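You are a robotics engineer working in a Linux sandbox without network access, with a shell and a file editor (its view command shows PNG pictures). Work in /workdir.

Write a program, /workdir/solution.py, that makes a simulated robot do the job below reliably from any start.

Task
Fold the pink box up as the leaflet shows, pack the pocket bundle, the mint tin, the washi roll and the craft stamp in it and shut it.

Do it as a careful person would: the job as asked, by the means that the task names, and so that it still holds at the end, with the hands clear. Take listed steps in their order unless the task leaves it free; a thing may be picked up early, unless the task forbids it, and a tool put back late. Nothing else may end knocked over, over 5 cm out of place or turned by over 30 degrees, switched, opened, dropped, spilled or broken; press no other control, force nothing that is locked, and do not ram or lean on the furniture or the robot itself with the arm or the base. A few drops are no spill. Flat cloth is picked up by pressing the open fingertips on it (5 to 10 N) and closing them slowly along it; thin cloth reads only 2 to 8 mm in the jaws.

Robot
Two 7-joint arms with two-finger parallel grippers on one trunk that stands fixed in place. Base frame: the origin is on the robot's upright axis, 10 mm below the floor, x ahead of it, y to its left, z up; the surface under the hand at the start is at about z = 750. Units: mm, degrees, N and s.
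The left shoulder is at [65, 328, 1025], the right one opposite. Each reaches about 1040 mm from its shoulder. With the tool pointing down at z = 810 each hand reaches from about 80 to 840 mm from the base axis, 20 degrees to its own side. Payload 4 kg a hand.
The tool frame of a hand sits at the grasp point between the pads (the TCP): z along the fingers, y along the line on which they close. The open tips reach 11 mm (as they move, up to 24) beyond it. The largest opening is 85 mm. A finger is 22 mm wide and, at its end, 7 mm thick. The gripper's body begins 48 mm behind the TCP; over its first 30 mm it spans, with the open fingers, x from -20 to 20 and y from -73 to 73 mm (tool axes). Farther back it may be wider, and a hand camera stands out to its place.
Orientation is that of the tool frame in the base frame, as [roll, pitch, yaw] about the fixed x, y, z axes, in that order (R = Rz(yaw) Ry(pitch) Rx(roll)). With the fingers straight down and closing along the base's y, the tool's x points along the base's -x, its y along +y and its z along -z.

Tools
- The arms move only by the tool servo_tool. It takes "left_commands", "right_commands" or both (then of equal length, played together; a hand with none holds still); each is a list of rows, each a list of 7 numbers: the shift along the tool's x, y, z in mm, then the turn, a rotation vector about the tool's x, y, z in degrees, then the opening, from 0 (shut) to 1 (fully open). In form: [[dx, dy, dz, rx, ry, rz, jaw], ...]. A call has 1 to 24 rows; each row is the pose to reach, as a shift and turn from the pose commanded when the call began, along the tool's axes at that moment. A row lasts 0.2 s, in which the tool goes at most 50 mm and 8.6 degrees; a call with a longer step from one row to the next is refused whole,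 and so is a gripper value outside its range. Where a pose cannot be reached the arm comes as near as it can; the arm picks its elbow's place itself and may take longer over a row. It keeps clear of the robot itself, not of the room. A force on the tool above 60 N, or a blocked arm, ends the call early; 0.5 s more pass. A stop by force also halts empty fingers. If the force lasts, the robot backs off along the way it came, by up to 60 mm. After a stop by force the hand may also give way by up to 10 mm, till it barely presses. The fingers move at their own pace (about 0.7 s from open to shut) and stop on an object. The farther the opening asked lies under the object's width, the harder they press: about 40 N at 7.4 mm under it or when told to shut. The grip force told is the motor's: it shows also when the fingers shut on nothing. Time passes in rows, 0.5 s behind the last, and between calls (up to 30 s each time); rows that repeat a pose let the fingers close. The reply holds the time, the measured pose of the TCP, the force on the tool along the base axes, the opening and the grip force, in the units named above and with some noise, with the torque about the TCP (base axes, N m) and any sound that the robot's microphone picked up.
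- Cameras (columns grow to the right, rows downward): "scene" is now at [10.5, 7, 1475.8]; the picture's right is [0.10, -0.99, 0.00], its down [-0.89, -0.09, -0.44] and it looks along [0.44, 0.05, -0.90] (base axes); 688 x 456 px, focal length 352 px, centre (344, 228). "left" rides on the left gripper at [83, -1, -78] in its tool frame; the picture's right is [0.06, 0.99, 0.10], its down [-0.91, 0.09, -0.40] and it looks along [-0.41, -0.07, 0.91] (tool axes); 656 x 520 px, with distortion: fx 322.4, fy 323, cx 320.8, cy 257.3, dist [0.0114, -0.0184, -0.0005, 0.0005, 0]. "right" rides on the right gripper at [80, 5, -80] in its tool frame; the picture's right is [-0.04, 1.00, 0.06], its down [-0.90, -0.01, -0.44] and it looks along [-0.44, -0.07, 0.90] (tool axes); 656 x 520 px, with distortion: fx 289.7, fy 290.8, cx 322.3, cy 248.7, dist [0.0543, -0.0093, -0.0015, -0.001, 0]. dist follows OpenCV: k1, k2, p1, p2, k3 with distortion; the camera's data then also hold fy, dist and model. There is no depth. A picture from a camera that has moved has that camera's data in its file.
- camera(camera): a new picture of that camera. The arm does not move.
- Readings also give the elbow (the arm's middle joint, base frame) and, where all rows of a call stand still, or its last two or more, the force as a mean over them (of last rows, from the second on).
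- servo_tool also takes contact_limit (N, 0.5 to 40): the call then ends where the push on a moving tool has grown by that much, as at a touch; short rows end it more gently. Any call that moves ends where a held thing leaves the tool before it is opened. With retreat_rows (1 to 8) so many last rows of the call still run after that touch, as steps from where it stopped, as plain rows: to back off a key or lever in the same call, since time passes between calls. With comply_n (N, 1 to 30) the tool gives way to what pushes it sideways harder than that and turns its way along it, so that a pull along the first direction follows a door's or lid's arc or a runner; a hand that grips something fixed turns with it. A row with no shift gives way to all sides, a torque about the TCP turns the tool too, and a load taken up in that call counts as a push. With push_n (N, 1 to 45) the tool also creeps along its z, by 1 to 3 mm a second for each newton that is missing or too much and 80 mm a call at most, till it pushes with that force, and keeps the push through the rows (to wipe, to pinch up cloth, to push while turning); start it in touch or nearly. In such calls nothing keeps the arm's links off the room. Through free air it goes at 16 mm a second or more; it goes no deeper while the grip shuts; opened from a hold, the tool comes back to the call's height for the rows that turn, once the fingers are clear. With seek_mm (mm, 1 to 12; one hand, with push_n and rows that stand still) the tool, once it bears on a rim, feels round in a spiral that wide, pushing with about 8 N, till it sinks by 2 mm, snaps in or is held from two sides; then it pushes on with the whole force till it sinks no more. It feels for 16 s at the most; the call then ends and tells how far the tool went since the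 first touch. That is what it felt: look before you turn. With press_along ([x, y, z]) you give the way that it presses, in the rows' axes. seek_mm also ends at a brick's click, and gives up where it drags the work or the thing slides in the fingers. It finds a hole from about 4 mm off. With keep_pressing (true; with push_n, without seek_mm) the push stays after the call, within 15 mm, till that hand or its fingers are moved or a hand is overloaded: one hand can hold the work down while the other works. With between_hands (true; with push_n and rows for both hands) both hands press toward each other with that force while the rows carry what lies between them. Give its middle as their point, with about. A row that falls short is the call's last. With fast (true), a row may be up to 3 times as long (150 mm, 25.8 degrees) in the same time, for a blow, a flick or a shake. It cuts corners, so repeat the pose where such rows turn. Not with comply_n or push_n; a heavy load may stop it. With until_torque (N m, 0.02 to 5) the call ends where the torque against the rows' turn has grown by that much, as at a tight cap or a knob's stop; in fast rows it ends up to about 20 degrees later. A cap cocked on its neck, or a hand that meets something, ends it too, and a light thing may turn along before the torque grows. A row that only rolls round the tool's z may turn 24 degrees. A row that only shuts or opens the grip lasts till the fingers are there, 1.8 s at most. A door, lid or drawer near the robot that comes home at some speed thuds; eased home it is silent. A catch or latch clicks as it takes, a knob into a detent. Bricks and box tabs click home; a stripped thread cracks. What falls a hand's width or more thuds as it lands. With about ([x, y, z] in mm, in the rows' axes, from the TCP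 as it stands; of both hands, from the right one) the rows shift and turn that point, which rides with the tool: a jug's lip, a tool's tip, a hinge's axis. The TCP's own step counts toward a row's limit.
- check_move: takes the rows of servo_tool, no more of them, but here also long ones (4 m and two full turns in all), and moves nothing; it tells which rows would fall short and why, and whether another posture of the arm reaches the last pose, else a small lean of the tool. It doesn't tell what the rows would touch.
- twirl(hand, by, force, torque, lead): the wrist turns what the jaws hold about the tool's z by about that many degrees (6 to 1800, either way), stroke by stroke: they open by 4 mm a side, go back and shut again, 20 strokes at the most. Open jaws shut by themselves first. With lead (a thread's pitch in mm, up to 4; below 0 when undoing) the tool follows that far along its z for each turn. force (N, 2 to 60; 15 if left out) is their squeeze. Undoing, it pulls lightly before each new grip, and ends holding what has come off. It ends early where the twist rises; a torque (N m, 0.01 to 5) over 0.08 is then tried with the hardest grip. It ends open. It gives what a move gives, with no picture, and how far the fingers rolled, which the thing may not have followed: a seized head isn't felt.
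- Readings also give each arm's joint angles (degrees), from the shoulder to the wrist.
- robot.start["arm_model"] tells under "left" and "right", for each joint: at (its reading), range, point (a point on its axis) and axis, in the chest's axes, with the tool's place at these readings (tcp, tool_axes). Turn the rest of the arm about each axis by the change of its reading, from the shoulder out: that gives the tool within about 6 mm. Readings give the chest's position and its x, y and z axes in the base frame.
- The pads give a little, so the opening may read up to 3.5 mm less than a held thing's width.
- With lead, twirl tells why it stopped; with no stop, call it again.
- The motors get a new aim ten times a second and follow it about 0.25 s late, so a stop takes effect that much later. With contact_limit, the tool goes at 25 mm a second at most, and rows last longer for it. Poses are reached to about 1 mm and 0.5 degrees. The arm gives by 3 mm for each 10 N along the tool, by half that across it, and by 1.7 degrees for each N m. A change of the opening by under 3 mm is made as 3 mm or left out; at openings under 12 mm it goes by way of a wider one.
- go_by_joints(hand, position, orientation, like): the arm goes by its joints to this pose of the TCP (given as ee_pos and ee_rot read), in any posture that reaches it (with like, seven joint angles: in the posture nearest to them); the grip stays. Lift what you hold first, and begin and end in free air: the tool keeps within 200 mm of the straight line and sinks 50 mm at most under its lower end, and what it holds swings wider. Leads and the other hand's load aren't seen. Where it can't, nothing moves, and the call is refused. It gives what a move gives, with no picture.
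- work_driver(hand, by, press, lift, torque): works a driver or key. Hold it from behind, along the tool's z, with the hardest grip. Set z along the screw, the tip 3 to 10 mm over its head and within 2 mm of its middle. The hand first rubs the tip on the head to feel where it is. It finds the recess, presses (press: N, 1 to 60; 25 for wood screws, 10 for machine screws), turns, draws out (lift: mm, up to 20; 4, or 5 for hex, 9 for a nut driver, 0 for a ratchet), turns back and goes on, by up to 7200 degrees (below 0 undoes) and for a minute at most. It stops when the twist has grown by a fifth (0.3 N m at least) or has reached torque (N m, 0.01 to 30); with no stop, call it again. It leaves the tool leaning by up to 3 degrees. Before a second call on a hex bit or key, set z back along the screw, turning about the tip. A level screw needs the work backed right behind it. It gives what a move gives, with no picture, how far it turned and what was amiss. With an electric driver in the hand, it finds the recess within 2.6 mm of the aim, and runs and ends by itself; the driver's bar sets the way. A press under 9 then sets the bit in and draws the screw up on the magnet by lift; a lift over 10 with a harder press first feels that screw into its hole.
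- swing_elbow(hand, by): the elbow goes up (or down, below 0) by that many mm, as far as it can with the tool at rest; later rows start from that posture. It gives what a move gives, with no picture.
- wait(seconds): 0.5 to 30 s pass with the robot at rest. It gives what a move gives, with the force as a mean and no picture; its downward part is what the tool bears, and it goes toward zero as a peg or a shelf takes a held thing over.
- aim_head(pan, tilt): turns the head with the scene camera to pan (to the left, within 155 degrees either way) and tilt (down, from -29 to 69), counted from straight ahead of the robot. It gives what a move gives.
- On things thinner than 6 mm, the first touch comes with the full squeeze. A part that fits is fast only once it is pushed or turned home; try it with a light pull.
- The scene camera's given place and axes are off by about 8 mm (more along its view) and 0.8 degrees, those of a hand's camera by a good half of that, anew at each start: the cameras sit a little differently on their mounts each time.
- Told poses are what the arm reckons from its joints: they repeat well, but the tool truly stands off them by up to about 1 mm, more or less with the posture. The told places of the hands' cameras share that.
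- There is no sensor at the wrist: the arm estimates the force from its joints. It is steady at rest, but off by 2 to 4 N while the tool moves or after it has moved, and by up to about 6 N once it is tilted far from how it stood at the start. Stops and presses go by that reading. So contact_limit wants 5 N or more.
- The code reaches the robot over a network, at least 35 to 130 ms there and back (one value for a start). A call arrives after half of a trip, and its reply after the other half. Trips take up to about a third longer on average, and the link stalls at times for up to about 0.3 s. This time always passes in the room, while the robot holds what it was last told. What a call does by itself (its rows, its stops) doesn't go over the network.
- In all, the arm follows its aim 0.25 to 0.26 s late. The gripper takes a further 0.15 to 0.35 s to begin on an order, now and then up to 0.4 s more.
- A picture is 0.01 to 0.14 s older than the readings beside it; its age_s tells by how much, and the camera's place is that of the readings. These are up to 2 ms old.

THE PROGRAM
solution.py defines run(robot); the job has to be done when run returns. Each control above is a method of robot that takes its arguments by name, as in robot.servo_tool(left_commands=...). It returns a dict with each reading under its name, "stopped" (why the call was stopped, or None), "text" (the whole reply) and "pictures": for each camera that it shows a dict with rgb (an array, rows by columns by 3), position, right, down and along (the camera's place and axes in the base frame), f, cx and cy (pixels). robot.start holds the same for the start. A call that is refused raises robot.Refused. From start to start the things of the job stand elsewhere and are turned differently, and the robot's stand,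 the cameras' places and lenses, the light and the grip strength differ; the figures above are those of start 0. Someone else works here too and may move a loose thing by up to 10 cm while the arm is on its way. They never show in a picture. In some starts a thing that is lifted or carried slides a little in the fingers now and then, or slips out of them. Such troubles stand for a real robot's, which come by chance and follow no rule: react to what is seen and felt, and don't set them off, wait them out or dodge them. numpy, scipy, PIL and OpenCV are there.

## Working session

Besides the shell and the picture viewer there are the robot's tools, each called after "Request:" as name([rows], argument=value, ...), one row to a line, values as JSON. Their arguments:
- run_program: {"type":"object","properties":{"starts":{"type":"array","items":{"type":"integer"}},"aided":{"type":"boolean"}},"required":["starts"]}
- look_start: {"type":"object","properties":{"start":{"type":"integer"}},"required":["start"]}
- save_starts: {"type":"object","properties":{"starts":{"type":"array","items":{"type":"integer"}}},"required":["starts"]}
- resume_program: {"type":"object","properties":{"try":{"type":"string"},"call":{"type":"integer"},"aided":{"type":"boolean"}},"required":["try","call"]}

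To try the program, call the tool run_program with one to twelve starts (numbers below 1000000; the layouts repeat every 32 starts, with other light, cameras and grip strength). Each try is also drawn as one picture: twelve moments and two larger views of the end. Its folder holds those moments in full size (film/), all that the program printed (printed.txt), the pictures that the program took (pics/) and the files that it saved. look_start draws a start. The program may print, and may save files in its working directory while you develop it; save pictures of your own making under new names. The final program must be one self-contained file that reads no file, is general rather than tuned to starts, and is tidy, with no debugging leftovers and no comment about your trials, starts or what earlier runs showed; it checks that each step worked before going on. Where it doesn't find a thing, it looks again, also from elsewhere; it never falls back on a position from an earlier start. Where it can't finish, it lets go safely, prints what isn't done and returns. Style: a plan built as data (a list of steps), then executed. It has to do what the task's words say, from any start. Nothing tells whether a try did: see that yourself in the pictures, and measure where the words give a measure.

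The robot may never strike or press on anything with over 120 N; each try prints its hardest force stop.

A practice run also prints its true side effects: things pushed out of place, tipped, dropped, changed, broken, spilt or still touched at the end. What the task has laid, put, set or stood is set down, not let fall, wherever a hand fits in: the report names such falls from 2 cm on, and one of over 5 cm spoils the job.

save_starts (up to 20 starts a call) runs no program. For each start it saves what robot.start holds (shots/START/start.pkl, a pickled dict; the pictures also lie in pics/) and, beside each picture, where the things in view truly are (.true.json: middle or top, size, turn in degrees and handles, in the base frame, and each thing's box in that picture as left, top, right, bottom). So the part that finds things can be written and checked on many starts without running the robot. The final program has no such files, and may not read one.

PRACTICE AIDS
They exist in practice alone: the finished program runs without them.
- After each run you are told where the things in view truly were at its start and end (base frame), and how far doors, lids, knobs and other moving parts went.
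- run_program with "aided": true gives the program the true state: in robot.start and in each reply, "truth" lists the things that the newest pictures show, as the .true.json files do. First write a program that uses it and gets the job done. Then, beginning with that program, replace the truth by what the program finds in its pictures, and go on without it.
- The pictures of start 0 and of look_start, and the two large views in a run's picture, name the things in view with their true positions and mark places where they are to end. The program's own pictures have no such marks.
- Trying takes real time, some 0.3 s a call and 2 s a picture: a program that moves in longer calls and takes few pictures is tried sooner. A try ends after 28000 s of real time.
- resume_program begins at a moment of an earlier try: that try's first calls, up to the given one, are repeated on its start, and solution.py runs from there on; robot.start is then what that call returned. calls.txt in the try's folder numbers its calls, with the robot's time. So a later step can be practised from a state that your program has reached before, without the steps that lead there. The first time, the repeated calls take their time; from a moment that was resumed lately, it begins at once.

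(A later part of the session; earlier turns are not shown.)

```bash
cd /workdir && cat src/3_view.py
```

```text
# ---------------------------------------------------------------- pictures

MOUNT_SLACK = {'scene': (8, 8, 12, 0.8, 0.8, 0.8), **dict.fromkeys(HANDS, (4, 4, 6, 0.5, 0.5, 0.5))}


def blur(image, sigma):
    return cv2.GaussianBlur(image.astype(np.float32), (0, 0), sigma)


def robot_balls(arms, camera):
    """Centres and radii of balls that cover what this camera may see of the robot."""
    balls = []
    for hand in HANDS:
        tcp, axes = arms.pose(hand)
        gap = arms.gap(hand)
        parts = [(0, side * out, up, radius) for side in (-1, 1) for out, up, radius in (
            (gap / 2 + 3, 8, 17), (gap / 2 + 8, 28, 20), (gap / 2 + 18, 50, 24), (gap / 4 + 30, 72, 28),
            (45, 92, 30), (10, 85, 30))] + [(0, 0, 125, 47)]
        if hand != camera:
            parts += [(83, 0, 104, 38), (55, 0, 200, 58)] + [(0, 0, up, 54) for up in (170, 215, 260)]
            joints = arms.joints(hand)[0]
            for a, b in ((1, 3), (3, 5)):
                balls += [(*centre, 68) for centre in np.linspace(joints[a], joints[b], 8)]
        balls += [(*(tcp + axes @ (x, y, tip_reach(gap) - up)), radius) for x, y, up, radius in parts]
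    return np.array(balls)


class View:
    """A picture with its camera. The mount is the camera's error: a shift and a turn in its own axes."""

    def __init__(self, camera, picture, balls, mount):
        self.camera = camera
        self.picture = picture
        self.balls = balls
        self.colour = np.log(blur(picture['rgb'], 0.7) + 8)
        self.pink = self.colour @ np.float32([0.5, -1.5, 1])
        self.red = self.colour[..., 0] - self.colour[..., 1]
        self.remount(mount)

    def remount(self, mount):
        told = np.array([self.picture[axis] for axis in ('right', 'down', 'along')], float).T
        self.position = vec(*self.picture['position']) + told @ mount[:3]
        self.axes = told @ turn(mount[3:])

    def project(self, points):
        lens = self.picture
        local = (points - self.position) @ self.axes
        x, y = (local[..., k] / np.maximum(local[..., 2], 1) for k in (0, 1))
        k1, k2, p1, p2, k3 = lens.get('dist', np.zeros(5))
        r2 = np.minimum(x * x + y * y, 3)
        radial = 1 + r2 * (k1 + r2 * (k2 + r2 * k3))
        u = x * radial + 2 * p1 * x * y + p2 * (r2 + 2 * x * x)
        v = y * radial + 2 * p2 * x * y + p1 * (r2 + 2 * y * y)
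        return np.stack([u * lens['f'] + lens['cx'], v * lens.get('fy', lens['f']) + lens['cy']], -1)

    @staticmethod
    def sample(image, pixels):
        return cv2.remap(image, pixels.astype(np.float32), None, cv2.INTER_LINEAR, borderMode=cv2.BORDER_REPLICATE)

    def sees(self, points):
        """Which points lie in the picture and not behind the robot."""
        pixels = self.project(points)
        seen = ((pixels > 5) & (pixels < np.array(self.pink.shape[::-1]) - 6)).all(-1)
        rays, depth = unit(points - self.position), norm(points - self.position)
        for *centre, radius in self.balls:
            to_ball = centre - self.position
            along = rays @ to_ball
            seen &= (to_ball @ to_ball - along ** 2 > radius ** 2) | (along < 0) | (along > depth + radius)
        return seen

    def on_level(self, points, height):
        """Where the rays through these points meet a level plane."""
        rays = points - self.position
        return self.position + rays * ((height - self.position[2]) / np.minimum(rays[..., 2], -1))[..., None]


class Map:
    """A view redrawn from straight above, on a level square. Rows run along x, columns along y."""

    def __init__(self, view, centre, radius, step):
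        self.view, self.step = view, step
        ticks = np.arange(-radius, radius + step / 2, step)
        self.points = centre + ticks[:, None, None] * X + ticks[None, :, None] * Y
        pixels = view.project(self.points)
        self.colour = view.sample(view.colour, pixels)
        self.pink = view.sample(view.pink, pixels)
        self.seen = view.sees(self.points)

    def covered_by(self, box):
        mask = np.zeros(self.pink.shape, np.uint8)
        for name, (axes, shift) in box.frames().items():
            corners = np.insert(PANELS[name].outline, 2, CARD, 1) @ axes.T + shift
            cells = (self.view.on_level(corners, self.points[0, 0, 2]) - self.points[0, 0]) / self.step
            cv2.fillPoly(mask, [np.int32(np.round(cells[:, 1::-1]))], 1)
        return mask > 0

    def grown(self, mask, by):
        return cv2.distanceTransform(np.uint8(~mask), cv2.DIST_L2, 5) <= by / self.step


# ---------------------------------------------------------------- seeing the box

def within(outline, points):
    """Which points lie inside a convex outline."""
    edges = np.roll(outline, -1, 0) - outline
    offsets = points[:, None, :2] - outline
    sides = edges[:, 0] * offsets[..., 1] - edges[:, 1] * offsets[..., 0]
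    return (sides >= 0).all(1) | (sides <= 0).all(1)


def mark_rims(spacing=6):
    """Points along the rims of all panels: panel, place, outward direction, and whether the rim is a cut."""
    marks = []
    for index, panel in enumerate(PANELS.values()):
        joined = [other for name, other in PANELS.items()
                  if name == panel.parent or PANELS.get(other.parent) is panel]
        for a, b in zip(panel.outline, np.roll(panel.outline, -1, 0)):
            out = unit(vec(b[1] - a[1], a[0] - b[0]))
            out *= np.sign(out @ (a - panel.outline.mean(0)))
            for point in np.linspace(a, b, max(3, int(norm(b - a) / spacing) + 1))[1:-1]:
                if point[1] > 175 and 24 < abs(point[0]) < 66:
                    continue          # the inner wall's tabs
                cut = not any(within(other.outline, (point + out)[None])[0] for other in joined)
                marks.append((index, (*point, CARD / 2), (*out, 0), cut))
    return [np.array(column) for column in zip(*marks)]


RIM_PANEL, RIM_POINT, RIM_OUT, RIM_CUT = mark_rims()
Matches = namedtuple('Matches', 'view panel point pixel across strength slack')


def stacked_frames(box):
    return [np.array(part) for part in zip(*box.frames().values())]


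def card_depth(frames, eye, points):
    """How far the rays from the eye through these points go before they meet card."""
    rays, depth = unit(points - eye), np.full(len(points), np.inf)
    for panel, axes, shift in zip(PANELS.values(), *frames):
        start, along = (eye - shift) @ axes, rays @ axes
        distance = (CARD / 2 - start[2]) / np.where(abs(along[:, 2]) < 1e-6, 1e-6, along[:, 2])
        hit = (distance > 0) & within(panel.outline, start + along * distance[:, None])
        depth = np.where(hit, np.minimum(depth, distance), depth)
    return depth


def match_rims(view, box, reach, chosen=slice(None)):
    """Looks for the box's rims within reach (mm) of where they should show.

    Against the table a rim is a drop in pink or red; against more card, a cut is a grey stripe.
    """
    frames = stacked_frames(box)
    panel, flat = RIM_PANEL[chosen], RIM_POINT[chosen]
    axes = frames[0][panel]
    point = np.einsum('nij,nj->ni', axes, flat) + frames[1][panel]
    out, face = np.einsum('nij,nj->ni', axes, RIM_OUT[chosen]), axes[:, :, 2]
    ray, depth = unit(point - view.position), norm(point - view.position)
    along = np.cross(face, out)
    aside = unit(np.cross(ray, along))
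    aside *= np.where((aside * out).sum(1) < 0, -1, 1)[:, None]
    pixel = view.project(point)
    across = unit(view.project(point + along) - pixel)[:, ::-1] * (1, -1)
    scale = ((view.project(point + aside) - pixel) * across).sum(1)
    across, scale = across * np.sign(scale)[:, None], np.maximum(abs(scale), 0.05)

    facing = -(ray * out).sum(1)
    stripe = CARD * np.maximum(facing, 0) * scale * RIM_CUT[chosen]
    probe = aside * ((stripe + 2.5) / scale)[:, None]
    before, inner, outer, beyond = card_depth(
        frames, view.position, np.vstack([point + k * probe for k in (0, -1, 1, 2.2)])).reshape(4, -1)
    on_card = np.isfinite(outer)
    usable = ((before > depth - 4) & np.isfinite(inner) & view.sees(point) & (abs((ray * along).sum(1)) < 0.9)
              & np.where(on_card, (stripe > 0.7) & (outer > depth + 12), np.isinf(beyond)))
    if not usable.any():
        return None
    # The drop shows at the face toward the camera, or a little way into the rim where that is in view.
    toward = -np.sign((ray * face).sum(1))
    lift = toward * np.select([on_card, facing < 0, RIM_CUT[chosen]], [0, 1.5, 0.6], -1.5)
    pixel, flat = view.project(point + face * lift[:, None]), flat + Z * lift[:, None]
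    panel, flat, pixel, across, scale, stripe, on_card = (
        part[usable] for part in (panel, flat, pixel, across, scale, stripe, on_card))

    step = np.maximum(0.5, stripe / 4)
    limit = np.minimum((reach * scale + 1) / step, 60)
    ticks = np.arange(-int(limit.max()) - 9, int(limit.max()) + 10)
    line = pixel[:, None] + (across * step[:, None])[:, None] * ticks[:, None]
    pink, red = view.sample(view.pink, line), view.sample(view.red, line)
    drop = np.hypot(*[np.minimum(np.gradient(cv2.GaussianBlur(profile, (19, 1), 3), axis=1), 0)
                      for profile in (pink, red)])
    red = cv2.GaussianBlur(red, (7, 1), 1)
    dip = np.minimum(np.roll(red, 6, 1), np.roll(red, -6, 1)) - red
    response = np.where(on_card[:, None], dip / np.clip(0.06 * stripe, 0.07, 0.22)[:, None], drop / 0.018)
    best = np.argmax(np.where(abs(ticks) <= limit[:, None], response, -np.inf), 1)
    left, peak, right = (response[np.arange(len(best)), best + k] for k in (-1, 0, 1))
    offset = ticks[best] + np.clip((right - left) / np.maximum(4 * peak - 2 * left - 2 * right, 1e-6), -1, 1)
    return Matches(view, panel, flat, pixel + across * (offset * step)[:, None], across,
                   np.clip(peak, 0, 1), 0.5 + 0.6 * scale)


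def match_all(views, box, reach, chosen=slice(None)):
    return [m for m in (match_rims(view, box, reach, chosen) for view in views) if m is not None]


def agreement(views, box, chosen=slice(None)):
    """For each rim point in view, how well (0 to 1) the pictures bear it out."""
    return np.concatenate([m.strength for m in match_all(views, box, 1, chosen)] + [[]])


def support(views, box):
    """The share of the box's rims that the pictures bear out."""
    strengths = agreement(views, box)
    return strengths.sum() / (len(strengths) + 5)


def rims_of(name):
    """Which rim points belong to a panel or to the panels that hang on it."""
    def hangs(other):
        return other is not None and (other == name or hangs(PANELS[other].parent))

    return np.array([hangs(other) for other in PANELS])[RIM_PANEL]


def scan_hinge(views, box, name, angles):
    """The box with this panel at the angle that the pictures bear out best."""
    rims = rims_of(name)
    return max((box.folded({name: angle}) for angle in angles),
               key=lambda trial: (agreement(views, trial, rims) - 0.4).sum())


def fit_box(views, box, loose=(), reaches=(10, 4, 2), mounts=None, height_slack=0.0):
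    """Fits the box's place and its loose panels to the rims; with mounts, also those cameras."""
    cameras = list(mounts or ())
    slack = vec(30, 30, height_slack, 10, *[8] * len(loose), *[s for name in cameras for s in MOUNT_SLACK[name]])
    first = 4 + len(loose)
    state = np.zeros(len(slack))
    state[first:] = vec(*[value for name in cameras for value in mounts[name]]) / slack[first:]

    def apply(state):
        change = state * slack
        for name, mount in zip(cameras, change[first:].reshape(-1, 6)):
            mounts[name] = mount
        for view in views:
            if view.camera in cameras:
                view.remount(mounts[view.camera])
        angles = {name: box.angles[name] + more for name, more in zip(loose, change[4:])}
        return Box(box.origin + change[:3], box.yaw + change[3], {**box.angles, **angles})

    def misses(state, matches):
        axes, shift = stacked_frames(apply(state))
        parts = [3 * state]
        for m in matches:
            shown = m.view.project(np.einsum('nij,nj->ni', axes[m.panel], m.point) + shift[m.panel])
            miss = ((shown - m.pixel) * m.across).sum(1) / m.slack * (m.strength > 0.6)
            parts.append(np.sign(miss) * np.sqrt(np.log1p(miss ** 2)))
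        return np.concatenate(parts)

    for reach in reaches:
        matches = match_all(views, apply(state), reach)
        state = least_squares(misses, state, args=(matches,), max_nfev=15, ftol=1e-4).x
    return apply(state)


def search_box(view, box, radius, yaws):
    """The place and yaw at which the box's silhouette covers the pink in the picture best."""
    chart = Map(view, box.origin, radius + 330, 4)
    table = np.median(chart.pink[chart.seen & (norm(chart.points - box.origin) < 400)])
    pink = np.where(chart.seen, np.clip(chart.pink - table, 0, 0.5), np.float32(0.15))
    margin = radius // 4
    best, found = -np.inf, box
    for yaw in box.yaw + np.asarray(yaws):
        inside = chart.covered_by(Box(box.origin, yaw, box.angles))
        around = chart.grown(inside, 25) & ~inside
        stencil = np.float32(inside / inside.sum() - around / around.sum())[margin:-margin, margin:-margin]
        _, score, _, (column, row) = cv2.minMaxLoc(cv2.matchTemplate(pink, stencil, cv2.TM_CCORR))
        if score > best:
            best, found = score, Box(box.origin + 4 * vec(row - margin, column - margin, 0), yaw, box.angles)
    return found
```

```bash
cd /workdir && cat src/4_table.py
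```

```text
# ---------------------------------------------------------------- seeing the table and the things

# The inset is how far the clearest outline (the stamp's printed frame) lies inside the rim.
Kind = namedtuple('Kind', 'cue round size inset least_support')
KINDS = {
    'pocket bundle': Kind('green', False, vec(59, 45.5, 18.5), 0, 0.44),
    'mint tin': Kind('green', True, vec(49.5, 49.5, 20), 0, 0.55),
    'washi roll': Kind('yellow', True, vec(44, 44, 18), 0, 0.55),
    'craft stamp': Kind('print', False, vec(50, 28, 20), 2, 0.47),
}
THING_HEIGHT = 19.0
STENCIL = 44                  # half the side of a square that holds any of them
Solid = namedtuple('Solid', 'centre axes size round support', defaults=(False, 0))
Table = namedtuple('Table', 'edge yaw behind')


def tint(chart, near):
    """Greenness and yellowness of each cell, counted from the table's colour in the near cells."""
    chroma = chart.colour[..., 1:2] - chart.colour[..., ::2]
    return chroma - np.median(chroma[near & chart.seen], 0)


def ink(chart):
    """How much (0 to 1) each cell looks like a thin dark line."""
    grey = blur(chart.colour.mean(-1), 2 / chart.step)
    return np.clip((blur(grey, 5 / chart.step) - grey - 0.03) / 0.1, 0, 1)


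def foreign(chart, box, ahead):
    """The wide areas ahead of the table's edge that are neither table nor box, such as the leaflet."""
    card = chart.covered_by(box)
    differs = (norm(blur(tint(chart, chart.grown(card, 90) & ~card), 3 / chart.step)) > 0.09) | (ink(chart) > 0.1)
    differs &= ahead & chart.seen & ~chart.grown(card, 12)
    _, labels, stats, _ = cv2.connectedComponentsWithStats(np.uint8(chart.grown(differs, 3)))
    wide = differs & (stats[:, 2:4].max(1) * chart.step > 240)[labels]
    return ~chart.grown(~chart.grown(wide, 100), 97)


def survey_table(view, box):
    """A point on the table's front edge, the yaw of that edge, and the outline of what stands behind."""
    chart = Map(view, box.origin, 450, 2.5)
    valid = chart.seen & ~chart.grown(chart.covered_by(box), 12)
    slope = np.clip(norm(np.gradient(chart.colour, axis=0)) / 0.12, 0, 1)
    layers = np.float32(np.dstack([slope * valid, valid]))
    size, lines = len(slope), []
    for yaw in span(-20, 20, 0.4):
        shear = np.tan(np.radians(yaw))
        summed = cv2.warpAffine(layers, np.float32([[1, 0, 0], [shear, 1, -shear * (size // 2)]]),
                                (size, size)).sum(1)[:size // 2 - 15]
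        lines += [(score, row, yaw) for row, score in enumerate(summed[:, 0] / (summed[:, 1] + 20))]
    good = 0.7 * max(lines)[0]
    nearest = max(row for score, row, _ in lines if score > good)
    _, row, yaw = max(line for line in lines if line[1] > nearest - 6)
    behind = foreign(chart, box, chart.points[..., 0] > box.origin[0])
    return Table(chart.points[row, size // 2], yaw, chart.points[behind])


def on_table(table, points):
    return (points - table.edge) @ turn(table.yaw * Z)[:, 0] > 12


def cue_maps(chart, near):
    """How strongly each cell looks like the middle of a green, a yellow or a printed thing."""
    green, yellow = np.moveaxis(tint(chart, near), -1, 0)
    green = np.clip((green - 0.15) / 0.2, 0, 1)
    yellow = np.clip((yellow - 0.1) / 0.4, 0, 1) * (1 - green)
    return {'green': green, 'yellow': yellow, 'print': ink(chart)}


def spot_things(view, box, table, names):
    """Rough places of these things on the table, as pairs of cue and point, the likeliest first."""
    chart = Map(view, box.origin + vec(0, 200, THING_HEIGHT / 2), 550, 2.5)
    card = chart.covered_by(box)
    ahead = on_table(table, chart.points)
    free = ahead & ~chart.grown(card, 7) & ~chart.grown(foreign(chart, box, ahead) | ~chart.seen, 12)
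    cues = cue_maps(chart, chart.grown(card, 90) & ~card)
    spots = []
    for cue in (kind.cue for name, kind in KINDS.items() if name in names):
        blob = blur(cues[cue] * free, 13 / chart.step)
        (xx, xy), (_, yy) = (np.gradient(part) for part in np.gradient(blob))
        roundness = -(xx + yy) - np.hypot(xx - yy, 2 * xy)
        cell = np.unravel_index(np.argmax(roundness * free), blob.shape)
        if blob[cell] > 0.08:
            spots.append((cue, chart.points[cell]))
            free &= norm(chart.points - chart.points[cell]) > 42
    return spots


def distance_to(solid, points):
    """How far points lie outside a block or a disc."""
    local = abs((points - solid.centre) @ solid.axes)
    if solid.round:
        local[..., :2] = norm(local[..., :2])[..., None] * (1, 0)
    beyond = local - solid.size / 2
    return norm(np.maximum(beyond, 0)) + np.minimum(beyond.max(-1), 0)


def mark_edges(is_round):
    """Points on the edges of a solid of size 1, the piece of edge at each, and the two faces that meet there."""
    if is_round:
        marks = [((a + b) / 2, np.cross(a, b) * np.pi / 96, (a, b))
                 for b in (Z, -Z) for a in (turn(k * 3.75 * Z) @ X for k in range(96))]
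    else:
        marks = [((a + b + k * np.cross(a, b)) / 2, np.cross(a, b) / 24, (a, b))
                 for a, b in combinations((X, Y, Z, -X, -Y, -Z), 2) if a @ b == 0 for k in np.linspace(-0.93, 0.93, 24)]
    return [np.array(column) for column in zip(*marks)]


EDGE_MARKS = {is_round: mark_edges(is_round) for is_round in (False, True)}


def edge_points(solid):
    return solid.centre + (EDGE_MARKS[solid.round][0] * solid.size) @ solid.axes.T


def upper_edges(solid):
    """Points on the edges that show from above, and the doubled direction there, as long as the piece of edge."""
    _, pieces, faces = EDGE_MARKS[solid.round]
    shows = np.clip((faces @ solid.axes[2]).max(1) / 0.3 - 0.4, 0, 1)
    x, y, _ = solid.axes @ (pieces * solid.size).T
    doubled = np.column_stack([y * y - x * x, -2 * x * y]) * (shows / (np.hypot(x, y) + 1e-9))[:, None]
    return edge_points(solid)[shows > 0], doubled[shows > 0]


def sharp_edges(chart):
    """For each cell the doubled direction of the edge there, of length 0 (none, or a soft shadow) to 1."""
    layers = chart.colour @ np.float32([[1, 1, 1], [4, -4, 0], [0, 3, -3]]).T / 3
    along_x, along_y = np.gradient(blur(layers, 0.6) - blur(layers, 2), axis=(0, 1))
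    xx, xy, yy = (blur((a * b).sum(-1), 0.8) for a, b in ((along_x, along_x), (along_x, along_y), (along_y, along_y)))
    energy = xx + yy
    floor = 0.3 * blur(energy, 2.5) + 4 * np.median(energy[chart.seen])
    return np.float32(np.dstack([xx - yy, 2 * xy]) * (chart.seen / (energy + floor))[..., None])


def match_outline(chart, edges, kind, sizes, yaws, likely):
    """The flat-lying thing whose outline lies best on the edges, among the likely cells."""
    inner = (slice(STENCIL, -STENCIL),) * 2
    found = []
    for size, yaw in product(sizes, [0] if kind.round else yaws):
        axes = turn(yaw * Z)
        points, doubled = upper_edges(Solid(STENCIL, axes, size - 2 * kind.inset, kind.round))
        stencil = np.zeros((2 * STENCIL + 1, 2 * STENCIL + 1, 2), np.float32)
        np.add.at(stencil, tuple(np.round(points[:, :2]).astype(int).T), unit(doubled) / len(points))
        scores = cv2.matchTemplate(edges, stencil, cv2.TM_CCORR) * likely[inner]
        _, score, _, (column, row) = cv2.minMaxLoc(scores)
        found.append(Solid(chart.points[inner][row, column] - THING_HEIGHT / 2 * Z, axes, size, kind.round, score))
    return max(found, key=lambda thing: thing.support)


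def floor_under(box, place):
    return box.origin[2] + CARD * (abs(box.from_base(place)[:2]).max() < 80)


def see_things(view, box, table, place):
    """The things that a close picture shows lying flat within 130 mm of a place."""
    chart = Map(view, vec(*place[:2], floor_under(box, place) + THING_HEIGHT), 130 + STENCIL, 1)
    edges, free = sharp_edges(chart), on_table(table, chart.points)
    cues = cue_maps(chart, free & ~chart.covered_by(box))
    green, printed = (blur(cues[cue] * chart.seen, 14) > 0.09 for cue in ('green', 'print'))
    grey = chart.colour.mean(-1)
    printed &= blur(abs(grey - blur(grey, 3)), 5) > 0.085
    ring = cv2.circle(np.zeros((35, 35)), (17, 17), 16, 1, 2)
    yellow = cv2.filter2D(chart.colour @ (0, 1, -1), -1, ring / ring.sum()) > 0.38
    things = {}
    # The tin's lid may glare white, so it is known by its shape.
    for name, likely in (('washi roll', yellow), ('mint tin', ~yellow), ('pocket bundle', green),
                         ('craft stamp', printed & ~green)):
        kind = KINDS[name]
        thing = match_outline(chart, edges, kind, np.outer(span(0.92, 1.08, 0.041), kind.size), range(0, 180, 4),
                              free & likely)
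        if thing.support > kind.least_support:
            things[name] = thing
            free &= distance_to(thing, chart.points) > 3
    return things


def still_there(view, kind, thing):
    """Whether a flat-lying thing is where it was seen."""
    chart = Map(view, thing.centre + THING_HEIGHT / 2 * Z, 4 + STENCIL, 1)
    return match_outline(chart, sharp_edges(chart), kind, np.outer((0.98, 1, 1.03), thing.size),
                         yaw_of(thing.axes[:, 0]) + span(-4, 4, 2), chart.seen).support > 0.62 * thing.support


# ---------------------------------------------------------------- seeing a thing that has tumbled

RELIEF = 150                  # half the side of the square that is searched
CELL = 3
CLUTTER = 0.25                # how well an edge has to show before it counts for a pose


def card_slabs(box):
    """The panels as solids, the floor first."""
    slabs = []
    for panel, (axes, shift) in zip(PANELS.values(), box.frames().values()):
        low, high = vec(*panel.outline.min(0), 0), vec(*panel.outline.max(0), CARD)
        slabs.append(Solid(axes @ (low + high) / 2 + shift, axes, high - low))
    return slabs


def stack_edges(views, box, place, others):
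    """Level by level above a place: the edges on which the views agree, and the cost of claiming one there.

    Edges of the box and of the other things are left out.
    """
    levels = []
    for height in range(0, 84, CELL):
        edges = count = 0
        for view in views:
            chart = Map(view, place + height * Z, RELIEF, 1)
            telling = chart.seen.copy()
            for other in others:
                on_top = view.on_level(chart.points, other.centre[2] + other.size[2] / 2)
                telling &= abs(distance_to(other._replace(size=other.size + 20 * Z), on_top) + 2.5) > 4.5
            edges, count = edges + sharp_edges(chart) * telling[..., None], count + telling
        level = np.dstack([edges, -CLUTTER * count]) / np.maximum(count, 3)[..., None]
        for solid in card_slabs(box) + others:
            level[distance_to(solid, chart.points) < 3] = 0, 0, -CLUTTER
        levels.append(level)
    return np.float32(levels)


def edge_weights(solid):
    points, doubled = upper_edges(solid)
    return points, np.float32(np.column_stack([doubled, norm(doubled)]))


def rough_poses(levels, corner, kind):
    """For all ways that a thing can be turned, the place where the edges bear it out best."""
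    coarse = np.float32([blur(level, 1.8)[::CELL, ::CELL] * (1.6, 1.6, 1) for level in levels])
    coarse = np.moveaxis(coarse, -1, 0).copy()
    for tilt in range(0, 91, 15):
        sweep = 180 if tilt == 90 else 360
        for toward, spin in product(span(0, sweep, 15 / max(sin(tilt), 0.01))[1:],
                                    [0] if kind.round else range(0, 180, 12)):
            thing = Solid(0, turn(toward * Z) @ turn(tilt * X) @ turn(spin * Z), kind.size, kind.round)
            low, high = edge_points(thing).min(0), edge_points(thing).max(0)
            room = coarse.shape[1:] - np.ceil((high - low) / CELL).astype(int)[[2, 0, 1]]
            scores = np.zeros(room, np.float32)
            for point, weights in zip(*(part[1::4] for part in edge_weights(thing))):
                x, y, z = np.round((point - low) / CELL).astype(int)
                for weight, layer in zip(weights, coarse):
                    scores += weight * layer[z:z + room[0], x:x + room[1], y:y + room[2]]
            z, x, y = np.unravel_index(scores.argmax(), room)
            yield thing._replace(centre=corner + CELL * vec(x, y, z) - low, support=4 * scores.max())


def refine_pose(levels, corner, thing):
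    """Shifts, turns and scales a thing while that brings its edges closer to those seen."""
    def changed(change):
        trial = Solid(thing.centre + change[:3], turn(3 * change[3:6]) @ thing.axes,
                      thing.size * (1 + np.clip(change[6] / 50, -0.08, 0.08)), thing.round)
        points, weights = edge_weights(trial)
        cells = ((points - corner) / (1, 1, CELL)).T[[2, 0, 1]]
        return trial._replace(support=sum(map_coordinates(levels[..., k], cells, order=1) @ weights[:, k]
                                          for k in range(3)))

    change = np.zeros(7)
    for step in np.geomspace(2.5, 0.3, 12):
        for way in step * np.eye(7):
            change = max((change, change + way, change - way), key=lambda trial: changed(trial).support)
    return changed(change)


def settled(thing, box, others):
    """A thing lies on a face unless it clearly leans on something, and on the floor unless it is well above it."""
    up = max((*thing.axes.T, *-thing.axes.T), key=lambda axis: axis[2])
    propped = any(distance_to(solid, edge_points(thing)).min() < 6 for solid in card_slabs(box)[1:] + others)
    if up[2] > cos(16 if propped else 32):
        thing = thing._replace(axes=Rotation.align_vectors([Z], [up])[0].as_matrix() @ thing.axes)
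    above_floor = edge_points(thing)[:, 2].min() - floor_under(box, thing.centre)
    return thing._replace(centre=thing.centre - above_floor * Z) if above_floor < 10 or not propped else thing


def see_tumbled(views, box, kind, place, others):
    """The pose, any way up, in which a thing's edges agree with pictures from several sides, if there is one."""
    place = vec(*place[:2], box.origin[2])
    levels, corner = stack_edges(views, box, place, others), place - (RELIEF, RELIEF, 0)
    rough = sorted(rough_poses(levels, corner, kind), key=lambda thing: -thing.support)
    found = [settled(refine_pose(levels, corner, thing), box, others) for thing in rough[:60]]
    found = [thing for thing in found
             if thing.support > 32 and all(distance_to(other, thing.centre) > 3 for other in others)]
    return max(found, key=lambda thing: thing.support, default=None)
```

```bash
cd /workdir && cat src/5_job.py src/7_pack.py src/8_plan.py
```

```text
# ---------------------------------------------------------------- looking, holding and sliding

PARK = vec(380, 370, 1070)
CROSSING = 72                 # height of the fingertips that takes a held thing over the walls


class Job:
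    """The robot with all that it has found out so far."""

    def __init__(self, robot):
        self.robot = robot
        self.box = Box((480, -150, 745))
        self.arms = Arms(robot, self.box)
        self.mounts = {camera: np.zeros(6) for camera in MOUNT_SLACK}
        self.views = []
        self.loose = []               # panels that may have left the table
        self.table = None
        self.spots = []               # rough places of things, from the head's camera
        self.things = {}              # things as a hand's camera last saw them
        self.unpacked = list(KINDS)
        self.may_have_tumbled = False  # of the thing that is being packed
        self.pinned = None

    def view(self, camera):
        picture = self.robot.camera(camera=camera)['pictures'][camera]
        return View(camera, picture, robot_balls(self.arms, camera), self.mounts[camera])

    def believe(self, box):
        self.box.origin, self.box.yaw, self.box.angles = box.origin, box.yaw, box.angles

    def expect(self, angles):
        """Notes about where a stroke has left these panels."""
        self.box.angles.update(angles)
        self.loose += [name for name in angles if name not in self.loose]

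    def fix(self, *panels):
        """Notes that these panels are locked square."""
        self.box.angles.update(dict.fromkeys(panels, 90))
        self.loose = [name for name in self.loose if name not in panels]

    def look(self, *panels, cameras=('scene', 'left', 'right')):
        """Brings the box's place and folds up to date. The named panels may stand at any angle."""
        self.expect({name: self.box.angles[name] for name in panels})
        self.views = views = [self.view(camera) for camera in cameras]

        def settle(box):
            box = fit_box(views, box, self.loose, (12, 5))
            for name in panels:
                box = scan_hinge(views, box, name, span(-30 if 'ear' in name else 0, 126, 3))
            return fit_box(views, box, self.loose, (5, 2))

        box = settle(self.box)
        if support(views, box) < 0.75:
            moved = settle(search_box(views[0], self.box, 160, range(-60, 61, 3)))
            if support(views, moved) > support(views, box) + 0.1:
                box = moved
        if support(views, box) < 0.55:
            raise Failed("the box isn't seen")
        self.believe(box)
        return [box.angles[name] for name in panels]

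    def survey(self):
        """With both hands out of the way, looks over the box, the table and the things on it."""
        self.pinned = None
        self.arms.go_both(*[self.arms.way_up(hand, 130) + [Way(self.box.from_base(PARK * (1, side, 1)),
                                                               down(-self.box.yaw))]
                            for hand, side in HANDS.items()])
        self.look(cameras=('scene',))
        self.table = survey_table(self.views[0], self.box)
        self.spots = spot_things(self.views[0], self.box, self.table, self.unpacked)

    def stand_by(self, hand, y=None, height=110):
        """Takes a hand off the work to its own side."""
        if self.pinned and self.pinned[0] == hand:
            self.pinned = None
        y = 240 * HANDS[hand] if y is None else y
        self.arms.hop(hand, (np.clip(self.arms.tip(hand)[0], -40, 40), y, height))

    def hover(self, hand, spot, axes, gap=0):
        """Brings a hand over a spot of the box, and follows the box if it has moved meanwhile."""
        for _ in range(3):
            self.arms.hop(hand, spot, axes, CROSSING, gap)
            self.look(cameras=('scene', hand))
            if norm((self.arms.tip(hand) - spot)[:2]) < 15:
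                break
        self.arms.go(hand, Way(spot, axes))

    def pin(self, hand, x, y, axes, force, pull=(0, 0)):
        """Presses the card to the table with shut fingers, already pulling against the other hand's push."""
        arms, spot = self.arms, vec(x, y, CARD)
        if self.pinned == (hand, x, y) and arms.force(hand)[2] > force / 2:
            return
        if norm(arms.tip(OTHER[hand]) - spot) < 230 or self.pinned and self.pinned[0] != hand:
            self.stand_by(OTHER[hand], y - 210 * HANDS[hand])
        self.pinned = None
        self.hover(hand, spot + 80 * Z, axes)
        arms.go(hand, Way(spot + 7 * Z, stride=25), Way(spot, stride=4),
                Way(spot, force=-0.6 * force * Z, stride=5), Way(spot, force=(*pull, -force), stride=5))
        if abs(arms.tip(hand)[2] - CARD) > 5 or arms.force(hand)[2] < force / 2:
            raise Failed("the card isn't pinned")
        self.pinned = hand, x, y

    def check_pin(self):
        hand, x, y = self.pinned
        if norm(self.arms.tip(hand)[:2] - (x, y)) > 12:
            raise Failed('the box slid under the pinning hand')

    def let_go(self):
        """Puts back what is being carried and lifts both hands off the work, as far as that goes."""
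        arms, self.pinned = self.arms, None
        for hand in sorted(HANDS, key=lambda hand: arms.force(hand)[2]):
            with suppress(Failed, self.robot.Refused):
                if hand == 'left' and arms.carrying:
                    origin, arms.carrying = arms.carrying, None
                    if arms.grips(hand):
                        arms.hop(hand, origin.tip + 20 * Z, origin.axes, 95, gap=None)
                        arms.go(hand, origin, stride=4, contact_limit=8)
                if arms.gap(hand) > 1.5:
                    arms.go(hand, Way(gap=min(WIDEST, arms.gap(hand) + 10), rows=5))
                arms.rise(hand, 130)
            with suppress(self.robot.Refused):
                if arms.wound_up(hand):
                    arms.unwind(hand, PARK * (1, HANDS[hand], 1))


def park_arms(job):
    """Both arms go elbow-up, out of the head's view of the table."""
    arms = job.arms
    for hand, side in HANDS.items():
        park = PARK * (1, side, 1)
        with suppress(Failed):        # the way by the joints gets round a joint's end
            arms.go(hand, job.box.from_base(park))
        arms.unwind(hand, park)
    job.robot.aim_head(pan=-8, tilt=55)


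def find_blank(job):
    for pan, tilt in ((-25, 50), (15, 50), (-8, 42), (-8, 55)):
        job.views = [job.view('scene')]
        box = fit_box(job.views, search_box(job.views[0], job.box, 400, range(-180, 180, 4)), height_slack=10)
        if agreement(job.views, box).sum() > 110:
            job.believe(box)
            return job.survey()
        job.robot.aim_head(pan=pan, tilt=tilt)
    raise Failed("the flat box isn't seen")


def work_place(job, side, y_work, y_front, y_best, room_near, room_far):
    """Where the box should lie, and whether it lies well enough already.

    The fingers need table beside the near panel and room before the leaflet beside the far one,
    both at y_work; where not both fit, the given side comes first. The things stay beyond y_front.
    """
    box, table = job.box, job.table
    frame = Box(box.origin, table.yaw)
    goal = frame.from_base((450, y_best, box.origin[2]))
    things = frame.from_base(np.reshape([point for _, point in job.spots], (-1, 3)))
    leftmost = things[things[:, 1] > 0, 1].min(initial=np.inf) - 34 - y_front
    goal[1] = min(goal[1], leftmost - 5)
    edge = frame.from_base(table.edge)[0]
    behind = frame.from_base(table.behind)
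    low = edge + room_near
    high = behind[abs(behind[:, 1] - goal[1] - y_work) < 90, 0].min(initial=1000) - room_far
    if high - low < 16:
        low = low if side == 'near' else max(high - 16, edge + 90)
        high = low + 16
    margin = min((high - low) / 2, 14)
    goal[0] = np.clip(goal[0], low + margin, high - margin)
    good = (low < -y_work * sin(box.yaw - table.yaw) < high and abs(goal[0]) < 30
            and leftmost > -8 and abs(goal[1]) < 25 and abs(box.yaw - table.yaw) < 5)
    return Box(frame.to_base(goal), table.yaw), good


def touch_card(job, hand, x, y):
    """Lowers the shut fingers on flat card and so learns the table's height."""
    arms = job.arms
    arms.hop(hand, (x, y, 28))
    if not arms.go(hand, (x, y, -30), stride=3, contact_limit=7):
        raise Failed("the card isn't felt")
    for _ in range(5):
        arms.go(hand, Way((x, y, arms.tip(hand)[2]), force=-9 * Z, rows=3))
        if arms.force(hand)[2] > 4:
            job.box.origin[2] += arms.tip(hand)[2] - CARD
            return
    raise Failed("the card isn't felt")


def slide_blank(job, side):
    """Drags the blank under a fingertip of each hand to where both can work on it."""
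    arms, box = job.arms, job.box
    for _ in range(7):
        goal, good = work_place(job, side, 0, 210, -90, 150, 212)
        if good:
            return
        # The fingers slip a little on the card, so they go farther than it should.
        swing, shift = 1.15 * np.clip(goal.yaw - box.yaw, -50, 50), 1.1 * box.from_base(goal.origin)
        grips = {'left': (vec(-30, 155, CARD), down(0, -10, 18)),
                 'right': (vec(np.clip(swing, -30, 40), -170, CARD), down())}
        touch_card(job, 'right', *grips['right'][0][:2])
        arms.hop('left', grips['left'][0] + 7 * Z, grips['left'][1])
        strokes = []
        for grip, axes in grips.values():
            force = 4 * unit(turn(swing * Z) @ grip + shift - grip) - 10 * Z
            strokes.append([Way(grip, force=-10 * Z, rows=4)] + [
                Way(turn(part * swing * Z) @ grip + part * shift, turn(part * swing * Z) @ axes, force=force)
                for part in span(0, 1, 10 / (3 * abs(swing) + norm(shift)))])
        arms.go_both(*strokes)
        job.believe(Box((*goal.origin[:2], box.origin[2]), box.yaw + swing / 1.15, box.angles))
        job.survey()
    raise Failed("the blank doesn't follow the fingers")


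def calibrate_cameras(job):
    """Finds the cameras' errors from pictures of the flat blank, with the table's height known by touch."""
    arms, views, heights = job.arms, [], []
    for hand, side in HANDS.items():
        touch_card(job, hand, 0, 50 * side)
        heights.append(job.box.origin[2])
        for x, height, yaw in ((0, 90, 80), (0, 90, -80), (-50, 170, 0)):
            arms.hop(hand, (x, 50 * side, height), down(yaw * side))
            views.append(job.view(hand))
        arms.go(hand, job.box.from_base(PARK * (1, side, 1)))
    job.box.origin[2] = np.mean(heights)
    mounts = {camera: mount.copy() for camera, mount in job.mounts.items()}
    job.look(cameras=('scene',))
    scene, = job.views
    box = max((fit_box(views[2::3], Box(job.box.origin + 20 * way, job.box.yaw), reaches=(30, 15, 5))
               for way in (X, Y, -X, -Y)), key=lambda box: support(views, box))
    box = fit_box(views, box, reaches=(12, 6, 3, 2), mounts=mounts)
    mounts['scene'][:3] += (box.origin - job.box.origin) @ scene.axes
    box = fit_box(views + [scene], box, reaches=(10, 4, 2), mounts=mounts)
    if min(support([view], box) for view in views + [scene]) < 0.7:
        raise Failed("the cameras don't agree")
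    job.mounts = mounts
    job.believe(box)
    job.survey()



# ---------------------------------------------------------------- packing

# Where each thing goes, with the yaw and tilt at which the fingers clear the walls and the things before it.
Slot = namedtuple('Slot', 'x y yaw tilt')
SLOTS = {
    'pocket bundle': Slot(31, 18, 0, 11),
    'mint tin': Slot(-35, 17, 38, 11),
    'washi roll': Slot(31, -38, 90, -11),
    'craft stamp': Slot(-39, -38, 90, 11),
}
# The load is the thing's edge points along the hand's axes; it fits if it can go to its slot as it is held.
Grip = namedtuple('Grip', 'cost way width pitch load fits')
WALLS = Solid(vec(0, -2, 0), np.eye(3), vec(164, 148, 1000))
UNDER_LID = Solid(vec(0, -8, 0), np.eye(3), vec(140, 136, 94))


def grip_axes(yaw, pitch=0, tilt=0):
    """A hand pointing down: yawed, pitched about the jaws' line (camera up) and tilted along that line."""
    return turn(yaw * Z) @ down(0, 0, -tilt) @ turn(pitch * Y)


def in_box_frame(box, solid):
    return solid._replace(centre=box.from_base(solid.centre), axes=box.axes.T @ solid.axes)


def other_things(job, name):
    return [thing for other, thing in job.things.items() if other != name]


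def room_before_leaflet(job, point):
    return norm((job.table.behind - point)[:, :2]).min(initial=np.inf)


def strain(job, tip, axes):
    """How far a pose of the left hand lies out of easy reach or too near the leaflet."""
    stretch = norm(job.arms.stretch('left', tip, axes))
    room = min(room_before_leaflet(job, job.box.to_base(tip + axes @ (ahead, 0, -100))) for ahead in (0, 83))
    return max(0, stretch - 705, 285 - stretch) + 2 * max(0, 50 - room)


def look_down(job, name, place):
    """Holds the left camera over a place and notes the things that lie flat there."""
    above = job.box.from_base(place) * (1, 1, 0) + 115 * Z
    tip, axes = min(((above - turn(yaw * Z) @ (60 * X), down(yaw)) for yaw in (0, 30, -30, 60, -60, 90, -90)),
                    key=lambda pose: strain(job, *pose))
    job.arms.hop('left', tip, axes)
    things = see_things(job.view('left'), job.box, job.table, place)
    job.things.update({other: thing for other, thing in things.items()
                       if other in job.unpacked or distance_to(WALLS, job.box.from_base(thing.centre)) < 0})
    return things.get(name)


def look_around(job, name, place):
    """Circles the left camera over a place and finds a thing there by its shape alone."""
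    above, views = job.box.from_base(place) * (1, 1, 0) + 115 * Z, []
    for axes in map(down, (-115, -50, 40, 105)):
        if strain(job, above, axes) < 30:
            job.arms.hop('left', above, axes)
            views.append(job.view('left'))
    return see_tumbled(views, job.box, KINDS[name], place, other_things(job, name)) if len(views) > 1 else None


def likely_places(job, name):
    """Where it was last, what the head's camera spots, the box and the table beside it; and whether to look around."""
    if name in job.things:
        yield job.things[name].centre, True
        job.survey()
    spots = [point for _, point in sorted(job.spots, key=lambda spot: spot[0] != KINDS[name].cue)]
    beside = [vec(min(job.table.edge[0] + ahead, 740), y, job.box.origin[2])
              for ahead, y in ((120, 200), (300, 200), (120, 400), (300, 400), (340, 0))]
    beside = [place for place in beside if room_before_leaflet(job, place) > 150]
    for around, place in product((False, True), spots + [job.box.origin] + beside):
        yield place, around


def seek(job, name):
    for place, around in likely_places(job, name):
        thing = look_down(job, name, place)
        if thing and norm((thing.centre - place)[:2]) > 25:
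            thing = look_down(job, name, thing.centre)
        if job.may_have_tumbled if thing else around:
            thing = look_around(job, name, thing.centre if thing else place) or thing
            job.may_have_tumbled = True
        if thing:
            job.things[name] = thing
            return in_box_frame(job.box, thing)
    raise Failed(f"the {name} isn't seen")


def choose_grip(job, name, thing):
    """The grip that leaves the fingers the most room, across the thing's width where that goes."""
    others = [in_box_frame(job.box, other) for other in other_things(job, name)]
    side_of_walls = np.sign(distance_to(WALLS, thing.centre))
    grips = []
    for own in [turn(angle * Z) @ X for angle in range(0, 360, 10 if thing.round else 90)] + [Z, -Z]:
        line, width = thing.axes @ own, norm(own * thing.size)
        yaw, slope = yaw_of(np.cross(line, Z)), yaw_of((norm(line[:2]), line[2]))
        if abs(yaw) > 105 or abs(slope) > 38:
            continue
        fits = (abs(thing.axes[2]).max() > cos(12) and norm(thing.axes[2] * thing.size) < 34
                and (thing.round or abs(own[0]) < 0.5))
        for shift, pitch, askew in product((0,) if thing.round else (0, -10, 10), (0, -8, 8, 16, 24), (0, -10, 10)):
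            axes = grip_axes(yaw, pitch, slope + askew)
            middle = thing.centre + turn(yaw * Z) @ (shift, 0, -2.5)
            tip = middle + abs(askew) / 4 * Z

            def flanks(height):
                """The outer sides of the fingers at this height above the table."""
                up = max(0, height - tip[2])
                out = width / 2 + np.interp(up, (0, 8, 45), (7, 14, 32))
                return tip + np.array(list(product((-FINGER, 0, FINGER), (-out, out), [-up]))) @ axes.T

            room = min([(side_of_walls * distance_to(WALLS, flanks(RIM))).min() - 4]
                       + [distance_to(other, flanks(other.centre[2] + 7)).min() for other in others])
            cost = (2 * max(0, 10 - room) + 4 * max(0, 3 - room) + 2 * strain(job, tip + 60 * Z, axes) + abs(pitch) / 2
                    + abs(slope) + abs(askew) + abs(shift) / 2 + abs(yaw - SLOTS[name].yaw) / 30 + 30 * (not fits))
            grips.append(Grip(cost, Way(tip, axes, width + 2 * np.clip(room - 2, 4.5, 10)), width, pitch,
                              (edge_points(thing) - middle) @ grip_axes(yaw, pitch, slope), fits))
    return min(grips, key=lambda grip: grip.cost)


def pick_up(job, name, grip):
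    """Tells whether the thing was still there and is now in the jaws."""
    arms, way = job.arms, grip.way
    arms.hop('left', way.tip - 56 * way.axes[:, 2], way.axes, gap=way.gap)
    seen_flat, job.may_have_tumbled = not job.may_have_tumbled, True
    if seen_flat and not still_there(job.view('left'), KINDS[name], job.things[name]):
        return False
    if not arms.go('left', way, stride=5, contact_limit=8):
        arms.go('left', Way(way.tip, gap=grip.width - 7, rows=6))
        if arms.grips('left') and arms.gap('left') < grip.width + 6:
            arms.carrying = way._replace(gap=None)
            return True
        arms.go('left', way._replace(rows=5))
    arms.go('left', way.tip - 56 * way.axes[:, 2], stride=15)
    return False


def carry_to(job, name, grip, spot, axes):
    """Carries the held thing low to the box, high over its wall, and down till it touches."""
    arms, load = job.arms, grip.load @ axes.T
    tip = spot - (*load.mean(0)[:2], load[:, 2].min())
    hang = max(-(grip.load @ hand[2]).min() for hand in (grip.way.axes, axes))
    start, low, high = grip.way.tip * (1, 1, 0), grip.way.tip[2] + 31, max(CROSSING, RIM + 9 + hang)
    beside = start * min(1, 135 / abs(start).max())
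    try:
        arms.go('left', Way(start + low * Z, stride=12), beside + low * Z, beside + high * Z,
                Way((*tip[:2], high), axes), stride=25)
        job.hover('left', vec(*tip[:2], high), axes, gap=None)
        arms.go('left', Way(tip + 8 * Z, stride=5), Way(tip - Z, stride=1.5), contact_limit=7)
    finally:
        job.things[name] = job.things[name]._replace(centre=job.box.to_base(arms.tip('left')))
    if not arms.grips('left'):
        raise Failed('it slipped out of the fingers')
    short = arms.tip('left')[2] - tip[2]
    if short > 24:
        raise Failed('something is in its way')
    arms.carrying = None
    arms.go('left', Way(arms.tip('left'), gap=arms.gap('left') + 8, rows=5))
    arms.go('left', arms.tip('left') - (22 if grip.fits else 50) * axes[:, 2], stride=6)
    job.may_have_tumbled = short > 7


def set_in_box(job, name, grip):
    slot = SLOTS[name]
    carry_to(job, name, grip, vec(slot.x, slot.y, CARD), grip_axes(slot.yaw, grip.pitch, slot.tilt))


def lay_flat(job, name, thing, grip):
    """Sets a tumbled thing on a clear spot beside the box, leaning so that it settles on a broad face."""
    taken = job.box.from_base([point for _, point in job.spots] + [job.box.origin]
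                              + [other.centre for other in other_things(job, name)])
    spots = [vec(x, y, 0) for x, y in product(range(-100, 130, 20), range(160, 270, 20))
             if on_table(job.table, job.box.to_base((x - 60, y, 0)))]
    axes, face = grip.way.axes, thing.axes[:, 2]
    if abs(face[2]) < cos(55):
        axes = max((turn(lean * unit(np.cross(face, Z))) @ axes for lean in (-36, 36)), key=lambda axes: axes[2, 0])
        axes = turn((90 - yaw_of(-axes[:, 2])) * Z) @ axes
    spot = max(spots, key=lambda spot: min(norm(taken - spot).min(), 100) - strain(job, spot + 60 * Z, axes)
               - norm(spot) / 20)
    carry_to(job, name, grip, spot, axes)


def in_the_way(thing, name):
    """Whether a thing lies in another's slot, or where the fingers go that bring that one."""
    slot, kind = SLOTS[name], KINDS[name]
    return any(distance_to(Solid(vec(slot.x, slot.y, 0), turn(slot.yaw * Z), *shape), edge_points(thing)).min() < 0
               for shape in ((kind.size + (8, 8, 200), kind.round), (vec(2 * FINGER + 4, kind.size[1] + 34, 200),)))


def pack(job, name):
    """Moves a thing till it is seen in the box, out of the way of the lid and of the things still to come."""
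    to_come = [other for other in job.unpacked if other != name]
    for attempt in range(8):
        thing = seek(job, name)
        in_slot = norm(thing.centre[:2] - SLOTS[name][:2]) < 8 + 2 * attempt and thing.centre[2] < 19
        leaves_room = in_slot or not any(in_the_way(thing, other) for other in to_come)
        if leaves_room and distance_to(UNDER_LID, edge_points(thing)).max() < 0:
            job.unpacked, job.may_have_tumbled = to_come, False
            return
        grip = choose_grip(job, name, thing)
        if not pick_up(job, name, grip):
            continue
        if grip.fits:
            set_in_box(job, name, grip)
        else:
            lay_flat(job, name, thing, grip)
    raise Failed(f"the {name} isn't in its place")

# ---------------------------------------------------------------- the plan

PLAN = [
    ('clear the view', park_arms),
    ('find the flat box', find_blank),
    ('lay it square', slide_blank, 'near'),
    ('check the cameras', calibrate_cameras),
    ('fold the near side up', fold_side, 'near'),
    ('make room behind', slide_blank, 'far'),
    ('fold the far side up', fold_side, 'far'),
    *[(f'fold the {side} {end} ear in', fold_ear, side, end) for end in ('back', 'front') for side in ('far', 'near')],
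    ('raise the front wall', raise_front_wall),
    ('roll it over till its tabs catch', roll_wall_over),
    ('draw the lid into reach', slide_tray, 'near'),
    ('fold the near wing up', fold_wing, 'near'),
    ('make room behind the lid', slide_tray, 'far'),
    ('fold the far wing up', fold_wing, 'far'),
    ('fold the flap up', fold_flap),
    ('raise the back wall', raise_back_wall),
    ('look for the things', Job.survey),
    *[(f'pack the {name}', pack, name) for name in KINDS],
    ('shut the lid', shut_lid),
]
TRIES = 3


def carry_out(job, plan):
    for index, (title, action, *details) in enumerate(plan):
        for _ in range(TRIES):
            try:
                action(job, *details)
                print('done:', title)
                break
            except (Failed, job.robot.Refused) as trouble:
                print(f'{title}: {trouble}')
                job.let_go()
        else:
            print('NOT DONE:', '; '.join(step[0] for step in plan[index:]))
            return


def run(robot):
    carry_out(Job(robot), PLAN)
```

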